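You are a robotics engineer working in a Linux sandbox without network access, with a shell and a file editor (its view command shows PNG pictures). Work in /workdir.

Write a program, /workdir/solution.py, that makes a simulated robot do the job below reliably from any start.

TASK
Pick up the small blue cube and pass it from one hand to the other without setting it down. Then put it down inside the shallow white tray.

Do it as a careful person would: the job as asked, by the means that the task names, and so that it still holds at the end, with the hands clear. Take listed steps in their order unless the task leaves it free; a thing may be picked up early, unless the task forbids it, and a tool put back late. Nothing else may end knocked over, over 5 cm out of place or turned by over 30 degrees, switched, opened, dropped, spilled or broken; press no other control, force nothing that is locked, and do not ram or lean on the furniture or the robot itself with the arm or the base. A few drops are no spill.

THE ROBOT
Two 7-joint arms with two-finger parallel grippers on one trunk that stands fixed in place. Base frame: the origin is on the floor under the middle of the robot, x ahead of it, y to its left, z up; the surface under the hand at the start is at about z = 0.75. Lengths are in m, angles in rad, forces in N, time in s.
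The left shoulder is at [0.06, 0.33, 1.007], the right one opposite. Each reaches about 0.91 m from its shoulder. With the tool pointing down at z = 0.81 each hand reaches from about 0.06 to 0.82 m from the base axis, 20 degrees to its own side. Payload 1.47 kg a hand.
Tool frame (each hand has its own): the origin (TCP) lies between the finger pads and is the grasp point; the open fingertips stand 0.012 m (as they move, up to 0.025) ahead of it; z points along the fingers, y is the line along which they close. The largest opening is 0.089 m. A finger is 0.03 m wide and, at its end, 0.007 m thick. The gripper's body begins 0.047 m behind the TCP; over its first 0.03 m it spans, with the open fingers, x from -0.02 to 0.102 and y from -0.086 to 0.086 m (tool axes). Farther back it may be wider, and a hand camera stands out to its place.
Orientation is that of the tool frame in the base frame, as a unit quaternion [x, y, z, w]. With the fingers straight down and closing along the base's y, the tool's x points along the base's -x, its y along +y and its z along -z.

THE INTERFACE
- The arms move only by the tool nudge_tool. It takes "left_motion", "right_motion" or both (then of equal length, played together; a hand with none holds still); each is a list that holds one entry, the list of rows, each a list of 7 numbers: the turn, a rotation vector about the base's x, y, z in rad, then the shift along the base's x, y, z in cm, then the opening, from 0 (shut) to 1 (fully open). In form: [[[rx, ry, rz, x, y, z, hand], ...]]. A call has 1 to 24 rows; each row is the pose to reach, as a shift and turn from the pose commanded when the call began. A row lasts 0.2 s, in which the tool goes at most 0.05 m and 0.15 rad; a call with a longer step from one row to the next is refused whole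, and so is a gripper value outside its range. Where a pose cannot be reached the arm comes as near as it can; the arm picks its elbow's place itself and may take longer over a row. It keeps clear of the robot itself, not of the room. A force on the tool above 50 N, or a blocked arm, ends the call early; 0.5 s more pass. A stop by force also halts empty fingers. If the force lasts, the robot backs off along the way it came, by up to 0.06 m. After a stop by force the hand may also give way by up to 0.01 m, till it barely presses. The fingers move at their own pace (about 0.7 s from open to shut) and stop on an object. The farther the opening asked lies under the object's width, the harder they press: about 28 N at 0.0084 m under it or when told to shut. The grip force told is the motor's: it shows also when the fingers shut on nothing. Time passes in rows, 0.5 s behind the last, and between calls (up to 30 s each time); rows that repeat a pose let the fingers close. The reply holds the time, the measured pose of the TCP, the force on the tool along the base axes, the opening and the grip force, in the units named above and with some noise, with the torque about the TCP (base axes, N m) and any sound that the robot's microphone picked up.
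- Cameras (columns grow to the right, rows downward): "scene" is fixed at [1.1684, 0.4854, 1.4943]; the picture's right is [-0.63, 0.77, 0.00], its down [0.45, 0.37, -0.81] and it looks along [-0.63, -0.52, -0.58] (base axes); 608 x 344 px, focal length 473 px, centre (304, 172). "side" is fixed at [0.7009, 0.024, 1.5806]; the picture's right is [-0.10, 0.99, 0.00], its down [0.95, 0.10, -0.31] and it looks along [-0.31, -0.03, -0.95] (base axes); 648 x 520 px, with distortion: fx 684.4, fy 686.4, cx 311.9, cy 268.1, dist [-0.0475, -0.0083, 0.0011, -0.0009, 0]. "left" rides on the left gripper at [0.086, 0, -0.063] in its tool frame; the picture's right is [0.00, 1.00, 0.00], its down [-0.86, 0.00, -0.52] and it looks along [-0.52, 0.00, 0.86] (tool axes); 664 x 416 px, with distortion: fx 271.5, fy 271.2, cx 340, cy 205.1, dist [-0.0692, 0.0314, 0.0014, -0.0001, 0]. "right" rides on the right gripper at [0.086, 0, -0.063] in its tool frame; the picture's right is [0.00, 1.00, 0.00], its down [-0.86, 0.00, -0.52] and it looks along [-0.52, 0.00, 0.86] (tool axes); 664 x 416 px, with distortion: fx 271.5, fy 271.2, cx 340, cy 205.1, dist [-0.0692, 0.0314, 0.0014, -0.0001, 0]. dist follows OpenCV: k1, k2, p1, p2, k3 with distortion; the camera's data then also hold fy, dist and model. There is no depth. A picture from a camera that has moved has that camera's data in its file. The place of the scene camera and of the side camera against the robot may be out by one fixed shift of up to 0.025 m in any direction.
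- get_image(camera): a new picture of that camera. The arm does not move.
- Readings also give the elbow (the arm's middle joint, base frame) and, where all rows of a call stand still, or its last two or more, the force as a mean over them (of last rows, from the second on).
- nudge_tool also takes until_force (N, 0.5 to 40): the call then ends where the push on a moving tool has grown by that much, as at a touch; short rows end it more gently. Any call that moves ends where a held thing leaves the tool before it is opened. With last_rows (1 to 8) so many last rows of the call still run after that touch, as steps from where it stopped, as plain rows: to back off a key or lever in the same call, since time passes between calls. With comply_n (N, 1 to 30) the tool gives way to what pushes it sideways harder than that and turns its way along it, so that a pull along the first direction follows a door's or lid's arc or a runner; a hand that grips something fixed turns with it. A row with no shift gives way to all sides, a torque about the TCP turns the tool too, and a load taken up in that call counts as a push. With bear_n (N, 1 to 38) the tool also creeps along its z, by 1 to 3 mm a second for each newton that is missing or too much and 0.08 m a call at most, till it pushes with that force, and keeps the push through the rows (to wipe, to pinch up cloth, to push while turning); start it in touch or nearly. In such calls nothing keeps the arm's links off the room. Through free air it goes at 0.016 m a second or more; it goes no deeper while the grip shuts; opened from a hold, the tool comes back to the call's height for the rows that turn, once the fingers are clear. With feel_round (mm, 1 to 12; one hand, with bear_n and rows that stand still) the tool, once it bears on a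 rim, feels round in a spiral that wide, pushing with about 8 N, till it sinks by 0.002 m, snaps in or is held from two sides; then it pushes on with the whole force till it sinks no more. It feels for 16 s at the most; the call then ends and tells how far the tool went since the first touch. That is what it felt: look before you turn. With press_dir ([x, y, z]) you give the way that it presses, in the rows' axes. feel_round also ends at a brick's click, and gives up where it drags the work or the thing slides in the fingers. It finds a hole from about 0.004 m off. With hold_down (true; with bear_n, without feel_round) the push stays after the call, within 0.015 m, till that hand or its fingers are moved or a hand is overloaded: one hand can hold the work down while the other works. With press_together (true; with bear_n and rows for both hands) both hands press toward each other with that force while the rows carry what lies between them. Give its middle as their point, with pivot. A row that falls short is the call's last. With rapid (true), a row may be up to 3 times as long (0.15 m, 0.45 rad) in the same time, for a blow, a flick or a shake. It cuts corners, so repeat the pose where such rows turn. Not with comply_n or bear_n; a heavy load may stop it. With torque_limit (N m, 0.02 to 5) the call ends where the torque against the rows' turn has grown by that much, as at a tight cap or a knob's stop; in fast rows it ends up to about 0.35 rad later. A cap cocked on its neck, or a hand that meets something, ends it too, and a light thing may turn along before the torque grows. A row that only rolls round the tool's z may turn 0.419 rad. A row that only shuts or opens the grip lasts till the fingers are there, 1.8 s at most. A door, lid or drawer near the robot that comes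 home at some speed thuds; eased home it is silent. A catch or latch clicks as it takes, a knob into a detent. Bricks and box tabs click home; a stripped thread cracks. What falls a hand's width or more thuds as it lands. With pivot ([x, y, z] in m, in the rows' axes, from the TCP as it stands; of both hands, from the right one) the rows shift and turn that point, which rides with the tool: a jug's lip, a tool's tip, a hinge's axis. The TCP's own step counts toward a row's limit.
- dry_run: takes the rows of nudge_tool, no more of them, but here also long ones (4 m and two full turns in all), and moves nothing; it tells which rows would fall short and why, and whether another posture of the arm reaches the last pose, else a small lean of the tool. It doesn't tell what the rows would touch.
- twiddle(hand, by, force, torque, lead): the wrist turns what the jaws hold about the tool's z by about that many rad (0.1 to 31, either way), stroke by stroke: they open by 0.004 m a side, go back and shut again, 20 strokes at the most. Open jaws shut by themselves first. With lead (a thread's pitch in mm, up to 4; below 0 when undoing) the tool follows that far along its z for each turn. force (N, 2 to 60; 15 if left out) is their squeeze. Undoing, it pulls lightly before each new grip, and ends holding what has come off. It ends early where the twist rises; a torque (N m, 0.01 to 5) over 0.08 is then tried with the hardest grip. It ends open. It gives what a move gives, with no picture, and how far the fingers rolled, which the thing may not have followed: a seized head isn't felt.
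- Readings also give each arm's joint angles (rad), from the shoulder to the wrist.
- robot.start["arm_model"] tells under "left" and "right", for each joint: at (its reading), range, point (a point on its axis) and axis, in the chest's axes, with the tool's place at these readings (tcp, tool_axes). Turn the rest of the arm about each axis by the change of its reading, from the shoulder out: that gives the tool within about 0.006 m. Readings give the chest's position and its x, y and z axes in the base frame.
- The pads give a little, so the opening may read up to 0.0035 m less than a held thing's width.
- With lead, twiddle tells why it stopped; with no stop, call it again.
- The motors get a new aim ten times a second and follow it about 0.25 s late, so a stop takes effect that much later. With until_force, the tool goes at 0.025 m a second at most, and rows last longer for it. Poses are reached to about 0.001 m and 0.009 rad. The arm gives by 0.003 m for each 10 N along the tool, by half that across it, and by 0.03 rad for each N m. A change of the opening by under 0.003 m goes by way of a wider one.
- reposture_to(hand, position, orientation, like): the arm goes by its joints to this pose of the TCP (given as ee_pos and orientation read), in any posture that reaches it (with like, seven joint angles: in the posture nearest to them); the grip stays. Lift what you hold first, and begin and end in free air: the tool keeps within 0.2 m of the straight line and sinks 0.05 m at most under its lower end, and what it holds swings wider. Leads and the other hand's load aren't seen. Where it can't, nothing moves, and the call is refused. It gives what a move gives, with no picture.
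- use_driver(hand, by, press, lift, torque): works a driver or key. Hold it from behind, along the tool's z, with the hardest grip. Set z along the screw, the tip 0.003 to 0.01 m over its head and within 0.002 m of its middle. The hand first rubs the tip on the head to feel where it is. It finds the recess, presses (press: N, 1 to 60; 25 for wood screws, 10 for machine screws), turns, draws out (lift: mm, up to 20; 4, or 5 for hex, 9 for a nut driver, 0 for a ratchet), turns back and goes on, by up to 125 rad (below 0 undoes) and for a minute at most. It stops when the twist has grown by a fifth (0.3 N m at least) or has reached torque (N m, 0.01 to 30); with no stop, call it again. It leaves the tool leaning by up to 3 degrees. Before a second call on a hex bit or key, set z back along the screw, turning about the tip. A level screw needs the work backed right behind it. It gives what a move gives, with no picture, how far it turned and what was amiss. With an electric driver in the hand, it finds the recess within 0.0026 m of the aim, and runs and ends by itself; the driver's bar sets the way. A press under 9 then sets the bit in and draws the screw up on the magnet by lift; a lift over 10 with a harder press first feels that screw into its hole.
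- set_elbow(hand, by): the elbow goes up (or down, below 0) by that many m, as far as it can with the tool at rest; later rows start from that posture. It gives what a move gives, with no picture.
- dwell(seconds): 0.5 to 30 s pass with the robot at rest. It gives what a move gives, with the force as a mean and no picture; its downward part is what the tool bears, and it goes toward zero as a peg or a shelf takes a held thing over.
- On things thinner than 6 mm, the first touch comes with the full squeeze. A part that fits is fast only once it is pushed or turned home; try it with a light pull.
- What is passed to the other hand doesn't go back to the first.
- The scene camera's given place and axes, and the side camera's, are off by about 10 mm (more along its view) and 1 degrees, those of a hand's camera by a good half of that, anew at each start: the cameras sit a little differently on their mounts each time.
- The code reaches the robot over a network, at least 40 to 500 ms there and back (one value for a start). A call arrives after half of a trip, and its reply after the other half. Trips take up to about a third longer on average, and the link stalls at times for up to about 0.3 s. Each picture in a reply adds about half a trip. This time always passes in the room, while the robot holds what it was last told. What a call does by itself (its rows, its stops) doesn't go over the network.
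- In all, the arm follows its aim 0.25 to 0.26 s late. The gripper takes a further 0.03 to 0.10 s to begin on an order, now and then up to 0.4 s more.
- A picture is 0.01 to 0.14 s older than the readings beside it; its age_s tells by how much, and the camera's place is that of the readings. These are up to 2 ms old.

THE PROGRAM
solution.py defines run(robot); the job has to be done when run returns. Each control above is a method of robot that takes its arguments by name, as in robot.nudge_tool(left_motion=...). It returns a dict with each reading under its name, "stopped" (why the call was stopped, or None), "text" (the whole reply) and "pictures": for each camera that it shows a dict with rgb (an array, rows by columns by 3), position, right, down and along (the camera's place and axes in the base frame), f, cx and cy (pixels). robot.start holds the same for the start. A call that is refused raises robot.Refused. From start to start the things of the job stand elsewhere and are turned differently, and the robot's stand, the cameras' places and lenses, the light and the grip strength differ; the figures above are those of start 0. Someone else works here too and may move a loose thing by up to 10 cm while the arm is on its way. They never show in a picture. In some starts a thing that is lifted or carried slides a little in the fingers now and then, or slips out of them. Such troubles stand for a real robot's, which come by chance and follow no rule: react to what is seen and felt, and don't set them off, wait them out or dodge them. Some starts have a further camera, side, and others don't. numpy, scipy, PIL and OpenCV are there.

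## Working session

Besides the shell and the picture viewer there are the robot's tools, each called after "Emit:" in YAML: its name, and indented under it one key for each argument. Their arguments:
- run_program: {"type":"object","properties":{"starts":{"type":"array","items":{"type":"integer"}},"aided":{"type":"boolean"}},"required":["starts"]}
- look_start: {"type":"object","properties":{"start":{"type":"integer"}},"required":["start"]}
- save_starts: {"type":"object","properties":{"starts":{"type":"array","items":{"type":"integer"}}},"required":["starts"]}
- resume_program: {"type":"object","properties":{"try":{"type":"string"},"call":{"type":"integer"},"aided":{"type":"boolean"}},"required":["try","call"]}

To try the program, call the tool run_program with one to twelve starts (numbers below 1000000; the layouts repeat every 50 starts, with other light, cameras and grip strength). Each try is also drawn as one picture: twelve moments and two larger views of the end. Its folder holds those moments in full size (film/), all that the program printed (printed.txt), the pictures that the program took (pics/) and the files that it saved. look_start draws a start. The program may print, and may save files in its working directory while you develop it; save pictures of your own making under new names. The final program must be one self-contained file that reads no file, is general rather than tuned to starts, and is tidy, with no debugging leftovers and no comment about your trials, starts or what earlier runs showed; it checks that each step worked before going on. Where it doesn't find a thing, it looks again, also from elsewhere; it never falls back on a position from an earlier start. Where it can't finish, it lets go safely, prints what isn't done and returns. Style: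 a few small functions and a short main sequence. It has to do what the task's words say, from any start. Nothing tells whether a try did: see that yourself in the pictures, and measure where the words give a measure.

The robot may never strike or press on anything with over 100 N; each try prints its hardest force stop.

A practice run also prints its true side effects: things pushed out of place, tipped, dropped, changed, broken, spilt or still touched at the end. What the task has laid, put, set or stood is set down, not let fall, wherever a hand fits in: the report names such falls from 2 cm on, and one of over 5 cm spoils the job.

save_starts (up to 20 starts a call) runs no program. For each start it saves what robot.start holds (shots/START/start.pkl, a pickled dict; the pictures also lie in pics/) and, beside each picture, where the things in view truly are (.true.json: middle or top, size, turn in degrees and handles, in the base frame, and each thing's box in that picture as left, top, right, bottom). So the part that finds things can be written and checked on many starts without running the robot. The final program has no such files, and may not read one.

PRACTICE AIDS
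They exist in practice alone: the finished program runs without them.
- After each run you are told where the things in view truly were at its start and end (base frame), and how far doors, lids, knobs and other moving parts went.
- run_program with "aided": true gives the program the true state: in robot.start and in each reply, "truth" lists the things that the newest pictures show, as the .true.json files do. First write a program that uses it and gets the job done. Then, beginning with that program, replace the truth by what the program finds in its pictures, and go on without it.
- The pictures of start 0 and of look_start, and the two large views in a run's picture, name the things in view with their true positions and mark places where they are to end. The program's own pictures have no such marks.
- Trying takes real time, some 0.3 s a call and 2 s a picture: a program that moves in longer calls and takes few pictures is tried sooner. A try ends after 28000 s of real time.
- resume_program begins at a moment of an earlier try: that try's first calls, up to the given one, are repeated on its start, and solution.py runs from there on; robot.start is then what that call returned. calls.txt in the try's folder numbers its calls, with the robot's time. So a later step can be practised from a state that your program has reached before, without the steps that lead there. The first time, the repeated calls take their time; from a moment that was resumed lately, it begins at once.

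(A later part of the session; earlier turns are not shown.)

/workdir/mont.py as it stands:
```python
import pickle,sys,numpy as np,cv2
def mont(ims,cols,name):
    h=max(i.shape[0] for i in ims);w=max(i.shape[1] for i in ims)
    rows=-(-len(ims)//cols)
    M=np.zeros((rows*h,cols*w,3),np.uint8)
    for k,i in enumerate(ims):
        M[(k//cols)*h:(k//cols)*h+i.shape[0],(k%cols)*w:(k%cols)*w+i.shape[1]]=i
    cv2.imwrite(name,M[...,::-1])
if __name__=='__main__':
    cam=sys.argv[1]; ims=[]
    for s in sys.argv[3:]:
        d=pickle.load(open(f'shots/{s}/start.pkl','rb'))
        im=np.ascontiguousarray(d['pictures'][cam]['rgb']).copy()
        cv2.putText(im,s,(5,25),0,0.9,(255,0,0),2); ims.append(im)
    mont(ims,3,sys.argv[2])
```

```bash
cd /workdir; ls runs/003_start14 runs/003_start14/*/; grep -v -E '^(left|right|chest|t:)' runs/003_start14/printed.txt | cut -c1-700; cat runs/003_start14/calls.txt | cut -c1-150 | head -50
```

```text
runs/003_start14:
calls.txt
film
film.png
pics
printed.txt
solution.py

runs/003_start14/film/:
00_0s.png
01_6s.png
02_6s.png
03_13s.png
04_19s.png
05_23s.png
06_23s.png
07_26s.png
08_32s.png
09_37s.png
10_37s.png
11_42s.png

runs/003_start14/pics/:
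000_left.json
000_left.png
000_right.json
000_right.png
000_scene.json
000_scene.png
000_side.json
000_side.png
010_left.json
010_left.png
015_left.json
015_left.png
019_left.json
019_left.png
020_right.json
020_right.png
021_scene.json
021_scene.png
022_side.json
022_side.png
024_left.json
024_left.png
025_right.json
025_right.png
027_left.json
027_left.png
028_right.json
028_right.png
029_scene.json
029_scene.png
030_side.json
030_side.png
035_right.json
035_right.png
037_right.json
037_right.png
043_right.json
043_right.png
{'name': 'small blue cube', 'centre': [0.828, 0.098, 0.773], 'size': [0.04, 0.04, 0.04], 'yaw': 20.0, 'tilt': 3, 'foot_top_z': [0.752, 0.794]}
move left [0.5  0.25 0.97] err [ 0.5  0.6 -1.6] 0.008 None [0.452, -0.068, -0.269, 2.11, -0.017, 1.105, -1.377] [0.0954, 0.3308, 1.3019] 0.0887 [-0.6, -0.5, -0.4] 3.2 []
dict_keys(['stopped', 'text', 't', 'left_ee_pos', 'left_orientation', 'left_ft_force', 'left_moment', 'left_width', 'left_finger_force', 'left_joint angles', 'left_elbow', 'right_ee_pos', 'right_orientation', 'right_ft_force', 'right_moment', 'right_width', 'right_finger_force', 'right_joint angles', 'right_elbow', "left joints allow a turn about the tool's z of", 'chest position', 'chest axes', 'truth', 'pictures'])
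move left [0.6  0.2  0.95] err [-0.6 -0.6  1.2] 0.012 None [0.492, 0.311, -0.29, 1.703, 0.084, 1.145, 0.178] [0.1882, 0.2796, 1.2721] 0.0887 [-0.6, -0.2, -0.6] 6.5 []
0 {'stopped': None, 'text': 'left hand would fall short: row 1, 2 (row 1: the arm is stretched; short by 0.098 m and 0.14 rad; no clear posture reaches the last pose from here)', 'left hand would fall short': 'row 1, 2 (row 1: the arm is stretched; short by 0.098 m and 0.14 rad; no clear posture reaches the last pose from here)', 'truth': [{'name': 'small blue cube', 'centre': [0.828, 0.098, 0.773], 'size': [0.04, 0.04, 0.04], 'yaw': 20.0, 'tilt': 3, 'foot_top_z': [0.752, 0.794]}, {'name': 'cube tray', 'top': [0.67, -0.19, 0.752], 'size': [0.132, 0.092], 'yaw': -94.0}, {'name': 'white ribbon connector', 'centre': [0.696, 0.333, 0.753], 'size': [0.022, 0.008, 0.003], 'yaw': -85.0, 'tilt': 0, 
15 {'stopped': None, 'text': 'left hand would fall short: row 1, 2 (row 1: the arm is stretched; short by 0.045 m and 0.07 rad; no clear posture reaches the last pose from here; it does with the tool turned by [-0.209, -0.471, -0.087] rad about the base axes)', 'left hand would fall short': 'row 1, 2 (row 1: the arm is stretched; short by 0.045 m and 0.07 rad; no clear posture reaches the last pose from here; it does with the tool turned by [-0.209, -0.471, -0.087] rad about the base axes)', 'truth': [{'name': 'small blue cube', 'centre': [0.828, 0.098, 0.773], 'size': [0.04, 0.04, 0.04], 'yaw': 20.0, 'tilt': 3, 'foot_top_z': [0.752, 0.794]}, {'name': 'cube tray', 'top': [0.67, -0.19, 0.752]
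25 {'stopped': None, 'text': 'every row is in reach', 'every row is in reach': '', 'truth': [{'name': 'small blue cube', 'centre': [0.828, 0.098, 0.773], 'size': [0.04, 0.04, 0.04], 'yaw': 20.0, 'tilt': 3, 'foot_top_z': [0.752, 0.794]}, {'name': 'cube tray', 'top': [0.67, -0.19, 0.752], 'size': [0.132, 0.092], 'yaw': -94.0}, {'name': 'white ribbon connector', 'centre': [0.696, 0.333, 0.753], 'size': [0.022, 0.008, 0.003], 'yaw': -85.0, 'tilt': 0, 'foot_top_z': [0.752, 0.755]}, {'name': 'mini screwdriver', 'centre': [0.761, 0.131, 0.756], 'size': [0.087, 0.009, 0.008], 'yaw': -106.0, 'tilt': 0, 'foot_top_z': [0.752, 0.759]}, {'name': 'near silicone mat', 'centre': [0.768, 0.113, 0.752], 'size
35 {'stopped': None, 'text': 'every row is in reach', 'every row is in reach': '', 'truth': [{'name': 'small blue cube', 'centre': [0.828, 0.098, 0.773], 'size': [0.04, 0.04, 0.04], 'yaw': 20.0, 'tilt': 3, 'foot_top_z': [0.752, 0.794]}, {'name': 'cube tray', 'top': [0.67, -0.19, 0.752], 'size': [0.132, 0.092], 'yaw': -94.0}, {'name': 'white ribbon connector', 'centre': [0.696, 0.333, 0.753], 'size': [0.022, 0.008, 0.003], 'yaw': -85.0, 'tilt': 0, 'foot_top_z': [0.752, 0.755]}, {'name': 'mini screwdriver', 'centre': [0.761, 0.131, 0.756], 'size': [0.087, 0.009, 0.008], 'yaw': -106.0, 'tilt': 0, 'foot_top_z': [0.752, 0.759]}, {'name': 'near silicone mat', 'centre': [0.768, 0.113, 0.752], 'size
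45 {'stopped': None, 'text': 'every row is in reach', 'every row is in reach': '', 'truth': [{'name': 'small blue cube', 'centre': [0.828, 0.098, 0.773], 'size': [0.04, 0.04, 0.04], 'yaw': 20.0, 'tilt': 3, 'foot_top_z': [0.752, 0.794]}, {'name': 'cube tray', 'top': [0.67, -0.19, 0.752], 'size': [0.132, 0.092], 'yaw': -94.0}, {'name': 'white ribbon connector', 'centre': [0.696, 0.333, 0.753], 'size': [0.022, 0.008, 0.003], 'yaw': -85.0, 'tilt': 0, 'foot_top_z': [0.752, 0.755]}, {'name': 'mini screwdriver', 'centre': [0.761, 0.131, 0.756], 'size': [0.087, 0.009, 0.008], 'yaw': -106.0, 'tilt': 0, 'foot_top_z': [0.752, 0.759]}, {'name': 'near silicone mat', 'centre': [0.768, 0.113, 0.752], 'size
move left [0.785 0.082 0.85 ] err [ 0.2  0.4 -0.7] 0.007 None [0.744, 0.97, -0.525, 1.246, -0.045, 0.572, 0.906] [0.2753, 0.1664, 1.1353] 0.0887 [-0.4, 0.4, -1.1] 9.2 []
dict_keys(['stopped', 'text', 'taken', 'truth', 'pictures']) taken
move left [0.828 0.098 0.784] err [ 0.6 -0.8  1.5] 0.007 None [0.599, 1.236, -0.476, 0.916, -0.019, 0.606, 0.885] [0.315, 0.1856, 1.0576] 0.0887 [0.1, -0.3, -0.5] 11.3 []
grip left 0 t: 13.2
move left [0.808 0.098 0.864] err [-0.9  0.3 -0.6] 0.004 None [0.668, 1.004, -0.496, 1.127, -0.038, 0.632, 0.857] [0.2905, 0.1823, 1.1236] 0.0398 [0.4, 0.0, 0.2] 14.8 []
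move right [ 0.5  -0.17  0.95] err [ 0.1  0.6 -0.3] 0.005 None [1.78, -1.04, -1.829, 2.26, 0.728, 0.939, -2.229] [0.1639, -0.5723, 1.1413] 0.0889 [-0.1, 0.6, -0.9] 19.1 []
move left [0.501 0.043 0.931] err [0.1 0.8 0.5] 0.003 None [-0.894, 1.398, 1.15, 2.609, -0.63, -0.836, 0.489] [0.2794, 0.5249, 1.0369] 0.0398 [-0.4, 0.2, -0.7] 22.4 []
move right [ 0.5  -0.05  0.93] err [1.2 0.6 1.3] 0.006 None [2.072, -1.15, -1.799, 2.264, 0.892, 0.623, -2.367] [0.2373, -0.5411, 1.1147] 0.0889 [0.6, 0.0, 0.4] 24.5 []
[{'name': 'small blue cube', 'centre': [0.501, 0.03, 0.931], 'size': [0.04, 0.04, 0.04], 'yaw': 2.0, 'tilt': 90, 'foot_top_z': [0.911, 0.951]}]
move right [0.5  0.02 0.93] err [-1.2 -2.   0.4] 0.003 None [2.248, -1.244, -1.761, 2.211, 0.956, 0.457, -2.423] [0.2792, -0.5178, 1.0923] 0.0889 [0.5, -0.5, -0.2] 25.9 []
grip right 0 t: 28.3
grip left 1 t: 29.5
move left [0.502 0.163 0.951] err [-0.5 -1.  -0.1] 0.0 None [-1.47, 1.511, 1.168, 2.69, -0.995, -0.37, 0.684] [0.1385, 0.6159, 1.005] 0.0888 [-1.0, -0.2, -0.7] 31.7 []
move right [ 0.67  -0.19   0.892] err [ 1.1  0.8 -1.1] 0.009 None [2.761, -0.82, -2.224, 1.375, -0.656, 1.271, -2.569] [0.2952, -0.3772, 1.1844] 0.0397 [-0.2, 0.4, -1.3] 35.9 []
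move right [ 0.67  -0.19   0.788] err [-0.4 -0.4 -1.1] 0.007 None [2.773, -0.944, -2.306, 1.473, -0.756, 1.072, -2.503] [0.3124, -0.3902, 1.1527] 0.0397 [0.8, 0.6, 0.2] 37.3 []
stopped in row 4 (right hand): the force on the tool changed by as much as was asked; the commanded pose now lies on the row's line, as far along as the tool got
grip right 0.75 t: 40.0
move right [ 0.67  -0.19   0.912] err [-0.1  0.8  0.4] 0.009 None [2.74, -0.794, -2.192, 1.37, -0.641, 1.295, -2.567] [0.2884, -0.3807, 1.1916] 0.0666 [-0.9, -0.4, -0.8] 41.4 []
1 3.2 s nudge_tool
2 6.5 s nudge_tool
3 6.5 s dry_run
4 6.7 s dry_run
5 6.8 s dry_run
6 6.9 s dry_run
7 7.0 s dry_run
8 9.2 s nudge_tool
9 9.3 s get_image
10 11.3 s nudge_tool
11 13.2 s nudge_tool
12 14.8 s nudge_tool
13 14.9 s get_image
14 19.1 s nudge_tool
15 22.4 s nudge_tool
16 22.5 s get_image
17 22.7 s get_image
18 22.9 s get_image
19 23.0 s get_image
20 24.5 s nudge_tool
21 24.6 s get_image
22 24.8 s get_image
23 25.9 s nudge_tool
24 26.0 s get_image
25 26.2 s get_image
26 26.3 s get_image
27 26.5 s get_image
28 28.3 s nudge_tool
29 29.5 s nudge_tool
30 31.7 s nudge_tool
31 31.8 s get_image
32 35.9 s nudge_tool
33 36.0 s get_image
34 37.3 s nudge_tool
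35 38.8 s nudge_tool
36 40.0 s nudge_tool
37 41.4 s nudge_tool
38 41.5 s get_image
```

View /workdir/runs/003_start14/film.png

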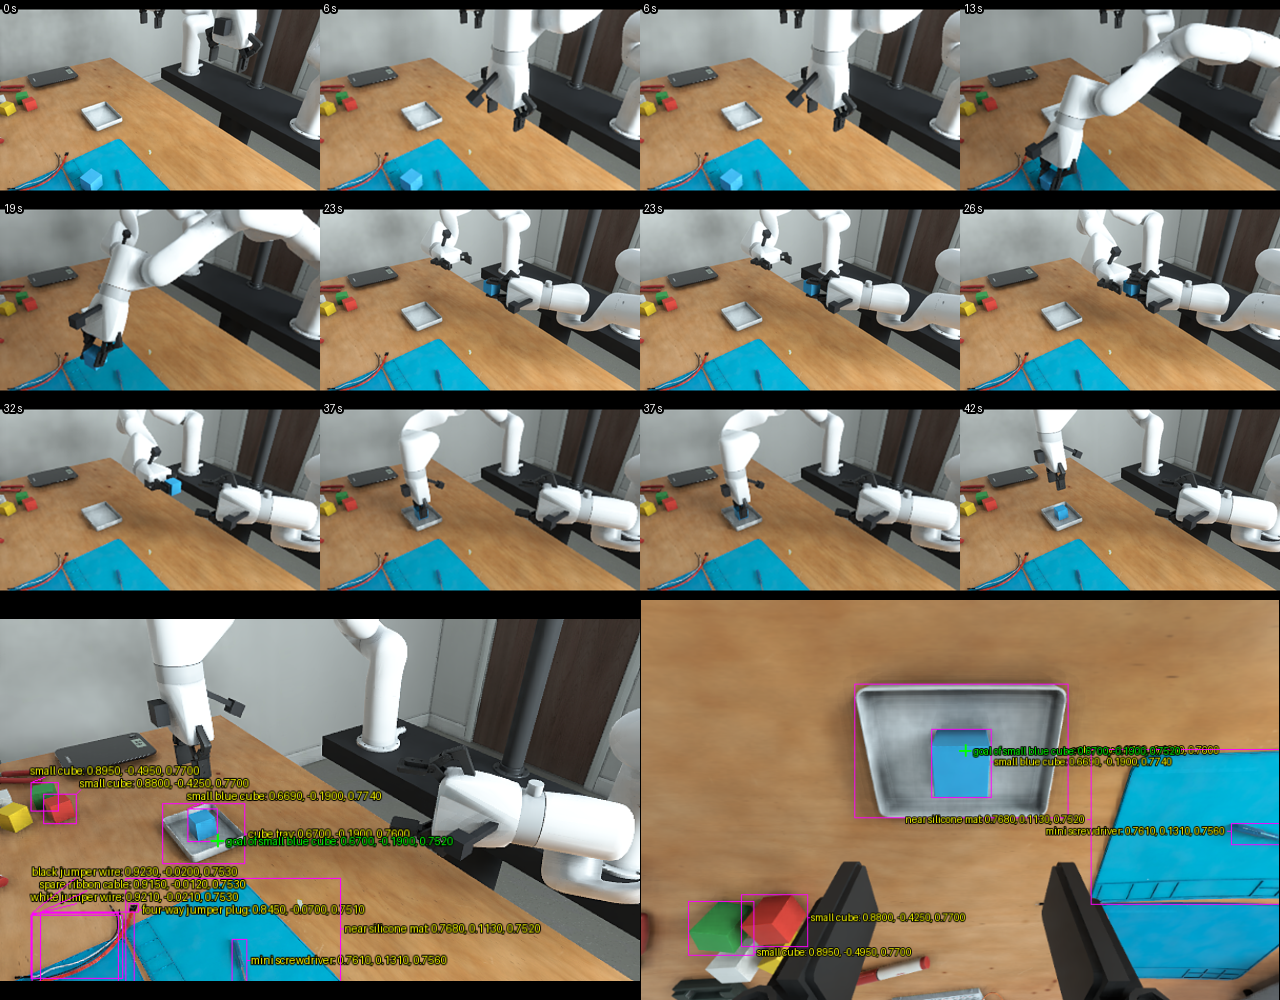

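```bash
cd /workdir; cat > mp.py <<'E'
import sys,cv2,glob,os
from mont import mont
fs=[f for a in sys.argv[2:] for f in sorted(glob.glob(a))]
ims=[]
for f in fs:
    im=cv2.imread(f)[...,::-1].copy(); cv2.putText(im,f.replace('runs/','').replace('pics/',''),(5,20),0,0.6,(255,0,0),2); ims.append(im)
mont(ims,3,sys.argv[1])
E
python3 mp.py view/a.png 'runs/003_start14/pics/0[1-4]*_left.png' 'runs/003_start14/pics/0[1-3]*_right.png' 'runs/003_start14/pics/0[23]*_side.png'; grep -A24 'grip right 0 ' runs/003_start14/printed.txt
```

```text
grip right 0 t: 28.3
left_ee_pos: [0.5, 0.0427, 0.931]
left_orientation: [0.674, 0.21, 0.213, 0.675]
left_ft_force: [-1.7, 0.4, 0.8]
left_mean force: [-1.84, 1.01, -0.34]
left_moment: [-0.18, -0.07, -0.39]
left_width: 0.0398
left_finger_force: 27.8
left_joint angles: [-0.894, 1.405, 1.147, 2.608, -0.637, -0.831, 0.49]
left_elbow: [0.2814, 0.5314, 1.0343]
right_ee_pos: [0.4995, 0.0174, 0.9307]
right_orientation: [0.501, 0.501, 0.499, -0.499]
right_ft_force: [2.9, -0.8, -0.3]
right_mean force: [1.7, -0.97, 0.24]
right_moment: [0.22, 0.05, 0.32]
right_width: 0.0405
right_finger_force: 28.2
right_joint angles: [2.248, -1.244, -1.761, 2.21, 0.958, 0.456, -2.423]
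right_elbow: [0.2752, -0.518, 1.0928]
right joints allow a turn about the tool's z of: [5.585, -1.92]
chest position: [-0.0002, -0.0001, 1.0071]
chest axes: [[1.0, 0.0, 0.0], [0.0, 1.0, 0.0], [0.0, 0.0, 1.0]]
grip left 1 t: 29.5
left_ee_pos: [0.5019, 0.0432, 0.9309]
left_orientation: [0.673, 0.213, 0.215, 0.675]
```

View /workdir/view/a.png

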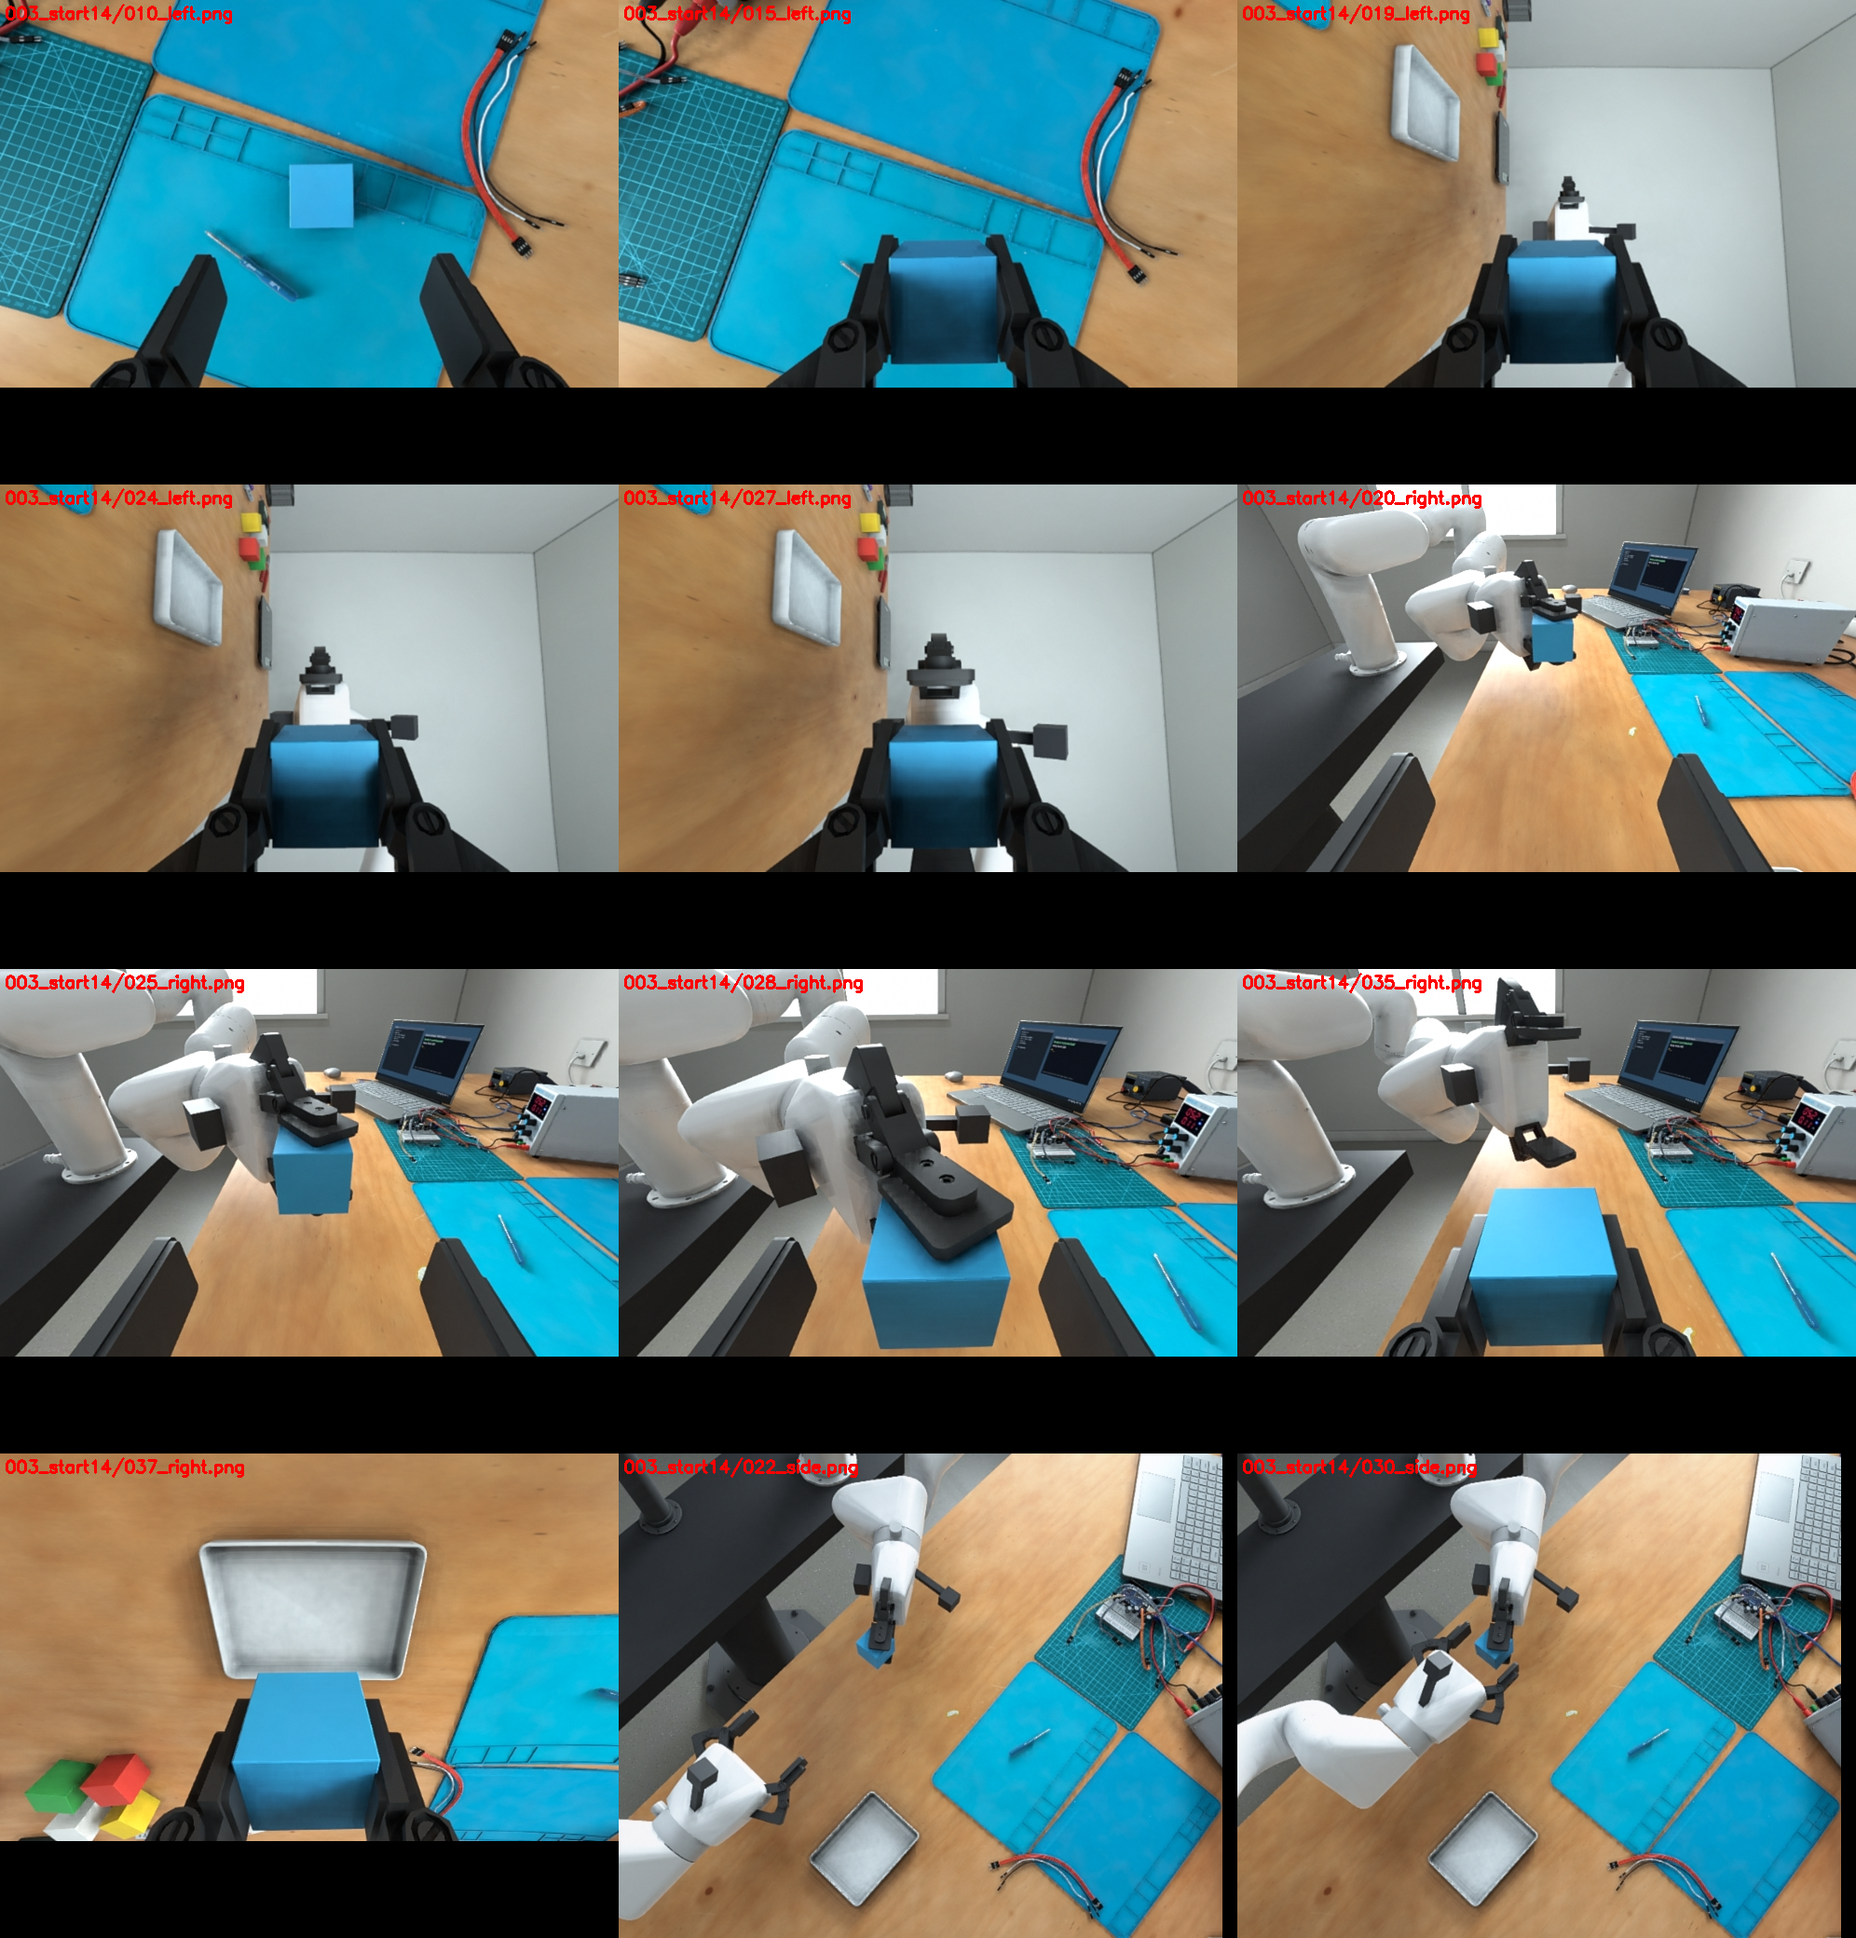

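```bash
cd /workdir; cat > data.py <<'E'
import pickle,json,glob,os,numpy as np
def starts():
    for s in sorted(int(x) for x in os.listdir('shots')):
        d=pickle.load(open(f'shots/{s}/start.pkl','rb'))
        cube=tray=None; boxes={}
        for cam in d['pictures']:
            for t in json.load(open(f'shots/{s}/pics/000_{cam}.true.json'))['things']:
                if t['name']=='small blue cube':
                    cube=t
                    if 'box' in t: boxes[cam,'cube']=t['box']
                if t['name']=='cube tray':
                    tray=t.get('top',t.get('centre'))
                    if 'box' in t: boxes[cam,'tray']=t['box']
        yield s,d,cube,tray,boxes
E
cat > stats.py <<'E'
from data import *
import cv2
import collections
C=[];M=[];T=[];W=[]
cams=collections.Counter()
for s,d,cube,tray,boxes in starts():
    for cam,p in d['pictures'].items():
        if cam in('left','right'): cams[(p['rgb'].shape,p['f'],p['cx'],p['cy'],tuple(p['dist']))]+=1
        im=p['rgb'].astype(float)
        if (cam,'cube') in boxes:
            b=boxes[cam,'cube'];cx,cy=(b[0]+b[2])//2,(b[1]+b[3])//2; r=max(2,(b[2]-b[0])//5)
            q=im[max(0,cy-r):cy+r,max(0,cx-r):cx+r].reshape(-1,3)
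            q=q[q[:,2]>q[:,0]+20]
            if len(q)>20:
                R,G,B=q.T; h=(B-G)/(B-R); rr=R/B
                C.append([s,*np.percentile(h,[10,50,90]),*np.percentile(rr,[10,50,90]),np.median(B)])
        if (cam,'tray') in boxes:
            b=boxes[cam,'tray'];cx,cy=(b[0]+b[2])//2,(b[1]+b[3])//2
            q=im[max(0,cy-5):cy+5,max(0,cx-5):cx+5].reshape(-1,3).mean(0)
            w=im[max(0,b[1]-12):max(1,b[1]-4),max(0,b[0]):b[2]].reshape(-1,3); w=np.median(w,0)
            T.append([(q[0]-q[2])/q.max(),q.max(),(w[0]-w[2])/w.max()])
print(cams)
np.set_printoptions(precision=2,suppress=True,linewidth=150)
print(np.percentile(C,[0,2,10,50,90,98,100],axis=0)); print(np.percentile(T,[0,2,10,50,90,98,100],axis=0))
# hue / red-ratio density of all blue pixels
H=np.zeros((200,200));HC=np.zeros((200,200))
for s,d,cube,tray,boxes in starts():
    for cam,p in d['pictures'].items():
        im=cv2.GaussianBlur(p['rgb'].astype(np.float32),(0,0),0.8); R,G,B=im.transpose(2,0,1)
        ok=(B>R+20)&(B>40); h=(B-G)/(B-R+1e-3); r=R/(B+1e-3)
        m=np.zeros(ok.shape,bool); m2=m.copy()
        if (cam,'cube') in boxes:
            b=boxes[cam,'cube'];cx,cy=(b[0]+b[2])//2,(b[1]+b[3])//2; k=max(2,(b[2]-b[0])//4)
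            m[max(0,b[1]-3):b[3]+3,max(0,b[0]-3):b[2]+3]=1; m2[max(0,cy-k):cy+k,max(0,cx-k):cx+k]=1
        H+=np.histogram2d(h[ok&~m],r[ok&~m],200,[[-0.1,0.9],[0,1]])[0]
        HC+=np.histogram2d(h[ok&m2],r[ok&m2],200,[[-0.1,0.9],[0,1]])[0]
o=np.dstack([np.log1p(H)/np.log1p(H.max())*255]*2+[np.log1p(HC)/np.log1p(HC.max())*255]).astype(np.uint8)
o=cv2.resize(o,(800,800),interpolation=0)
for k in range(10):
    cv2.line(o,(80*k,0),(80*k,800),(80,80,80));cv2.line(o,(0,80*k),(800,80*k),(80,80,80));cv2.putText(o,f'h{k/10-0.1:.1f}',(750,80*k+12),0,0.4,(255,255,255));cv2.putText(o,f'r{k/10:.1f}',(80*k,790),0,0.4,(255,255,255))
cv2.imwrite('view/a.png',o)
E
python3 stats.py
```

```text
Counter({((416, 664, 3), 271.5, 340.0, 205.1, (np.float64(-0.0692), np.float64(0.0314), np.float64(0.0014), np.float64(-0.0001), np.float64(0.0))): 70})
[[  0.     0.09   0.16   0.24   0.02   0.15   0.21 114.5 ]
 [  0.     0.16   0.23   0.29   0.13   0.18   0.24 126.86]
 [  3.     0.22   0.3    0.32   0.15   0.2    0.26 159.2 ]
 [ 17.     0.32   0.34   0.36   0.23   0.27   0.29 232.75]
 [ 31.     0.36   0.37   0.4    0.28   0.32   0.39 254.9 ]
 [ 34.     0.37   0.4    0.43   0.32   0.39   0.49 255.  ]
 [ 34.     0.38   0.41   0.44   0.38   0.44   0.55 255.  ]]
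[[ -0.25 172.9    0.36]
 [ -0.19 186.75   0.39]
 [ -0.15 206.68   0.45]
 [ -0.09 227.96   0.51]
 [ -0.02 254.     0.55]
 [  0.02 254.73   0.57]
 [  0.09 254.84   0.58]]
```

View /workdir/view/a.png

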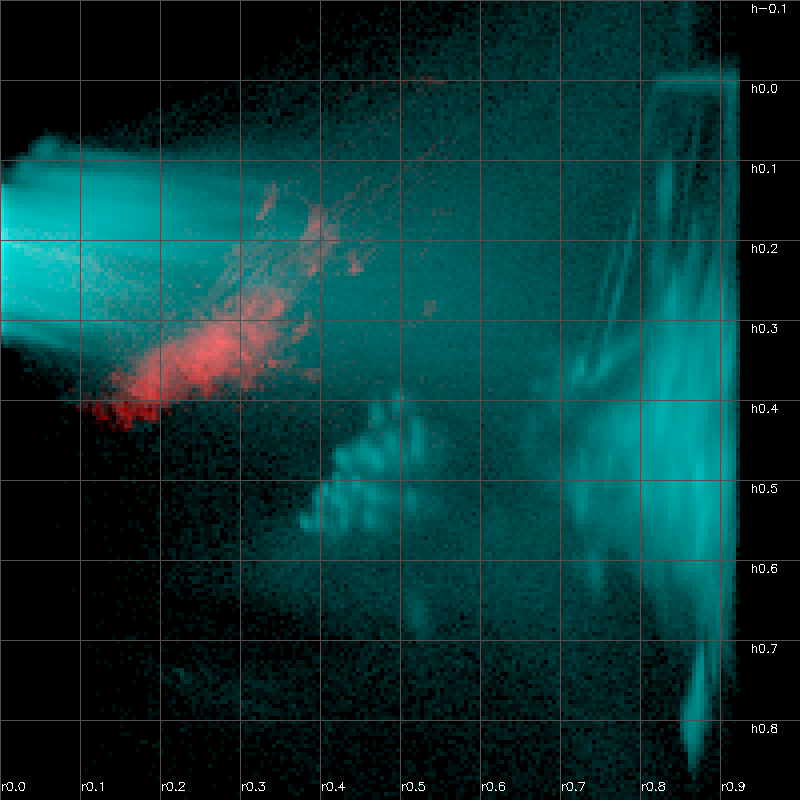

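```bash
cd /workdir; cat > vis.py <<'E'
import itertools
import cv2
import numpy as np
from scipy.ndimage import map_coordinates
from scipy.optimize import minimize
from scipy.spatial.transform import Rotation

TABLE_Z = 0.75
CUBE = np.array([0.04, 0.04, 0.04])
TRAY = np.array([0.11, 0.15, 0.02])
SIGNS = np.array(list(itertools.product((-0.5, 0.5), repeat=3)))

def ramp(value, zero, one):
    return np.clip((value - zero) / (one - zero), 0, 1)

def cube_blue(rgb):
    r, g, b = rgb.transpose(2, 0, 1)
    pale, hue = r / (b + 1), (b - g) / np.maximum(b - r, 1)
    return ramp(hue + 0.8 * pale, 0.34, 0.52) * ramp(pale, 0.7, 0.5) * ramp(hue, 0.6, 0.48) * ramp(b - r, 5, 20)

def colourless(rgb):
    return ramp((rgb.max(2) - rgb.min(2)) / (rgb.max(2) + 20), 0.42, 0.15)

def white(rgb):
    return colourless(rgb) * ramp(rgb.max(2), 30, 70)

class View:
    def __init__(self, picture, shift=np.zeros(3)):
        self.lens = np.array([[picture["f"], 0, picture["cx"]], [0, picture.get("fy", picture["f"]), picture["cy"]], [0, 0, 1]])
        self.axes = np.array([picture["right"], picture["down"], picture["along"]])
        self.position = picture["position"] + shift
        self.rgb = cv2.undistort(np.float32(picture["rgb"]), self.lens, np.array(picture.get("dist", [0.0] * 5), float))
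    def pixels(self, points):
        p = (points - self.position) @ (self.lens @ self.axes).T
        return p[:, :2] / np.maximum(p[:, 2:], 1e-3)
    def point(self, pixel, z):
        ray = np.linalg.solve(self.lens @ self.axes, [*pixel, 1])
        return self.position + ray * (z - self.position[2]) / min(ray[2], -1e-3)

def upright_box(size, x, y, z, yaw):
    c, s = np.cos(yaw), np.sin(yaw)
    return SIGNS * size @ [[c, s, 0], [-s, c, 0], [0, 0, 1]] + [x, y, z]

def outline_contrast(field, corners, gap):
    hull = cv2.convexHull(np.float32(corners))[:, 0]
    edges = np.roll(hull, -1, 0) - hull
    lengths = np.linalg.norm(edges, axis=1)
    inward = edges[:, ::-1] * [-1, 1] / lengths[:, None]
    points = hull + np.linspace(0.08, 0.92, 10)[:, None, None] * edges
    offsets = np.array([1, 0.5, -0.5, -1])[:, None, None, None] * gap * inward
    values = map_coordinates(field, (points + offsets).T[::-1], order=1, mode="nearest")
    return (values @ [0.5, 0.5, -0.5, -0.5]).mean(1) @ lengths / lengths.sum()

def fit(view, field, model, guesses, steps, gap):
    def misfit(values, gap):
        return -np.mean([outline_contrast(field, view.pixels(box), gap) for box in model(*values)])
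    def refine(values, gap, scale):
        simplex = values + np.vstack([np.zeros(len(steps)), np.diag(steps) * scale])
        return minimize(misfit, values, (gap,), "Nelder-Mead", options=dict(initial_simplex=simplex, xatol=1e-2, fatol=1e-3))
    rough = min((refine(np.array(g, float), gap, 1) for g in guesses), key=lambda r: r.fun)
    fine = refine(rough.x, max(1.5, gap / 3), 0.3)
    return fine.x, -misfit(fine.x, max(2.5, gap / 2))

def locate(view, field, size, z):
    radius = size.max() / 2
    mask = cv2.morphologyEx(np.uint8(cv2.GaussianBlur(field, (0, 0), 1) > 0.55), cv2.MORPH_OPEN, np.ones((5, 5)))
    _, _, stats, middles = cv2.connectedComponentsWithStats(mask)
    found = []
    for area, middle in zip(stats[1:, cv2.CC_STAT_AREA], middles[1:]):
        x, y, _ = view.point(middle, z)
        expected = cv2.contourArea(cv2.convexHull(np.float32(view.pixels(upright_box(size, x, y, z, 0)))))
        if 0.3 * expected < area < 2.5 * expected and np.hypot(x, y) < 1.15:
            turns = np.arange(0, np.pi / 2 if size[0] == size[1] else np.pi, np.pi / 6)
            (x, y, yaw), score = fit(view, field, lambda x, y, yaw: [upright_box(size, x, y, z, yaw)],
                                     [(x, y, t) for t in turns], (0.008, 0.008, 0.25), 0.2 * np.sqrt(expected))
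            found.append((score, x, y, yaw))
    return sorted(found, reverse=True)
E
cat > t1.py <<'E'
from data import *
from vis import *
import time
for s,d,cube,tray,boxes in starts():
    out=f'{s:2d} '
    t0=time.time()
    for what in ('cube','tray'):
        for cam in ('left','right','scene','side'):
            if cam not in d['pictures']: continue
            v=View(d['pictures'][cam])
            f=locate(v,cube_blue(v.rgb),CUBE,0.772) if what=='cube' else locate(v,white(v.rgb),TRAY,0.76)
            tr=cube['centre'] if what=='cube' else tray
            good=[x for x in f if np.hypot(x[1]-tr[0],x[2]-tr[1])<0.05]; bad=[x for x in f if x not in good]
            out+=(f'{good[0][0]:.2f} {np.hypot(good[0][1]-tr[0],good[0][2]-tr[1])*1000:2.0f}' if good else ('  MISS ' if (cam,what) in boxes else '   -   '))+(f'({bad[0][0]:.2f})' if bad else '      ')+'|'
        out+='|'
    print(out,f'{time.time()-t0:.1f}')
E
python3 t1.py
```

```text
 0 0.91  6      |0.72  5      |0.94 17      |0.94 13      ||1.00  9(0.44)|1.00  3(0.69)|0.87 21(0.35)|0.95 17(0.29)|| 3.7
 1 0.90  5      |0.82  4      |0.64 13(0.13)|1.00 14      ||0.96  6(0.31)|0.99  2(0.64)|0.75 16(0.32)|0.97 14(0.24)|| 2.7
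 2 0.95  3      |0.89  2      |  MISS (0.27)|0.99 15      ||0.89  5(0.35)|0.99  4(0.43)|0.95 23(0.40)|0.98 10(0.44)|| 3.7
 3 0.91  4      |0.84  2      |0.80 20(0.26)|0.99 14      ||0.78  8(0.44)|0.92  3(0.65)|0.86 26(0.37)|0.86 17(0.44)|| 3.7
 4 0.91  8      |0.80  9      |0.97  4      |0.94 17      ||1.00  2(0.44)|0.99  1(0.18)|0.98  4      |0.99 15(0.49)|| 3.9
 5 0.95  3      |0.93 11      |0.96 24      |0.99  3      ||0.99  5(0.45)|1.00  9(0.64)|0.97 25(0.23)|  MISS (0.83)|| 3.1
 6 0.89  5      |0.86 10      |0.90 14      |0.89 19      ||0.99  7(0.30)|1.00  3(0.15)|0.97 18      |0.29 23(0.29)|| 2.5
 7 0.97  8      |0.41 12      |0.88 20      |1.00 15      ||0.98 10(0.42)|0.99  6(0.67)|0.91 19      |0.95 14(0.45)|| 3.4
 8 0.87 13(0.30)|0.86 13      |0.84 33      |0.91 19      ||  MISS (0.43)|0.98  8(0.65)|0.93 30(0.39)|0.99 16(0.45)|| 2.7
 9 0.93  2      |0.89  1      |0.94 11(0.25)|0.98 17      ||0.77  4(0.44)|0.96  3(0.63)|0.90 12(0.24)|0.99 18(0.53)|| 3.6
10    -         |0.78 28      |0.96 28      |0.88 13      ||   -   (0.40)|0.91 10(0.39)|0.98 33      |1.00 15(0.32)|| 2.0
11 0.62  7      |0.43 23      |0.97 38      |0.98 12      ||0.93  7(0.45)|0.96  3(0.62)|0.98 42(0.97)|0.98 10      || 3.3
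12 0.96  7(0.35)|0.96  9      |0.94 17      |0.98 15      ||0.94 10(0.46)|0.72  2(0.50)|0.77 19      |0.83 15(0.38)|| 2.9
13 0.90 15      |   -         |0.93 23      |0.98 13      ||0.89 20(0.44)|1.00 16(0.58)|0.91 28(0.39)|0.98 12(0.33)|| 2.8
14 0.77  7      |   -         |0.79 33      |0.92 18      ||0.98  6(0.43)|0.94 13      |0.98 40(0.31)|0.96 14(0.48)|| 2.4
15 0.40 10      |0.97  2      |0.84 12      |0.90 14      ||   -   (0.54)|1.00  3(0.53)|0.99 20(0.10)|0.99 12(0.46)|| 3.0
16 0.76 15      |0.97 21      |  MISS (0.33)|0.98 20      ||0.96 13(0.31)|0.93 11(0.33)|  MISS (0.20)|0.90 18      || 2.4
17 0.94  4      |0.86  9      |0.77 13      |0.97 15      ||0.81  6(0.47)|1.00  2(0.69)|0.87  7(0.40)|0.87 17(0.28)|| 3.4
18 0.49 10      |1.00  3      |0.92 31      |0.99 20      ||0.58  9(0.26)|0.97  5(0.56)|0.94 26(0.17)|  MISS (0.76)|| 3.3
19 0.98  1      |   -         |0.76 28      |0.99 12      ||1.00  1(0.30)|1.00 10(0.14)|0.97 35      |0.98 10(0.35)|| 2.1
20 0.90  6      |   -         |0.91 15      |0.89 15(0.27)||0.66 10(0.44)|0.98 14(0.23)|0.98 22      |0.89 13(0.58)|| 2.7
21 0.88  6      |   -         |0.79 35      |0.88 18      ||0.94 20(0.46)|0.99  7(0.61)|0.89 40(0.31)|0.85 16(0.39)|| 3.5
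22 0.93  6      |0.92  7      |0.92 20      |0.96 22      ||0.98  7(0.41)|1.00  7(0.65)|0.96 17      |0.96 26      || 2.3
23 0.84  4      |0.91  8      |0.86 21      |0.99  4      ||0.97  2(0.46)|0.99  6(0.69)|0.97 25      |0.99  2(0.32)|| 2.4
24   MISS       |0.88  7      |0.90 14      |0.97 20      ||   -   (0.44)|1.00  4(0.56)|1.00  9(0.89)|1.00 18(0.28)|| 3.4
25 0.88 31      |  MISS       |0.97 31      |0.98 34(0.15)||   -         |1.00  4(0.25)|0.91 26(0.34)|0.99 34(0.48)|| 2.0
26 0.80  6      |0.93  6      |0.93 20      |0.80 32(0.33)||0.84  5(0.21)|0.94  1(0.26)|0.70 22      |0.51 25(0.37)|| 2.3
27 0.72 15(0.42)|   -         |0.82 37(0.39)|0.99  9      ||0.69  7(0.43)|0.96  6(0.24)|0.66 37(0.30)|0.92 15(0.40)|| 2.9
28 0.91 16      |  MISS       |1.00 24      |1.00 28      ||0.98 15(0.45)|0.89 12      |0.94 29(0.36)|0.99 29      || 2.4
29 0.80 10      |0.85  6      |0.83 30      |0.90 15      ||  MISS (0.45)|1.00  5(0.23)|0.96 27      |0.99 17(0.37)|| 2.1
30 0.99  6      |0.93  8      |0.91 15      |1.00 25      ||0.87  9(0.42)|0.91  8(0.56)|0.92 15      |0.91 24(0.33)|| 3.3
31 0.89  5      |   -         |0.75 17      |0.96 22      ||0.92  5(0.44)|0.96  4(0.44)|0.68 10(0.17)|0.86 22(0.38)|| 3.5
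32 0.88  4      |0.87  4      |0.81 13(0.24)|0.89 21      ||  MISS (0.58)|0.96 10(0.65)|0.86 11(0.32)|0.93 16(0.47)|| 3.3
33 0.82 10      |0.88  6      |0.87 17      |0.99 13      ||0.98 14(0.44)|1.00  3(0.71)|0.96 31(0.49)|0.99 16(0.53)|| 3.0
34 0.89 12      |0.91  8      |0.65 21(0.33)|0.96 12      ||   -   (0.29)|0.93  3(0.29)|0.61 12      |0.97 10(0.34)|| 2.4
```

```bash
cd /workdir; cat > t2.py <<'E'
from data import *
from vis import *
from mont import mont
ims=[]
want={(5,'side'),(11,'scene'),(18,'side'),(24,'scene'),(33,'right')}
acc=[]
for s,d,cube,tray,boxes in starts():
    for cam in d['pictures']:
        if (s,cam) in want:
            v=View(d['pictures'][cam]); im=np.uint8(v.rgb).copy()
            for sc,x,y,yaw in locate(v,white(v.rgb),TRAY,0.76):
                h=cv2.convexHull(np.int32(v.pixels(upright_box(TRAY,x,y,0.76,yaw)))); cv2.polylines(im,[h],True,(255,0,0)); cv2.putText(im,f'{sc:.2f}',tuple(map(int,h[0,0])),0,0.6,(255,0,0),2)
            ims.append(im)
d=pickle.load(open('shots/0/start.pkl','rb'))
import json
p=json.load(open('runs/003_start14/pics/010_left.json')); p['rgb']=cv2.imread('runs/003_start14/pics/010_left.png')[...,::-1]
v=View(p); im=np.uint8(np.clip((v.rgb/255)**0.5*255,0,255))
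ims.append(cv2.resize(im[250:380,100:266],None,fx=4,fy=4,interpolation=cv2.INTER_CUBIC))
mont(ims,3,'view/a.png')
E
python3 t2.py
```

```text
(no output)
```

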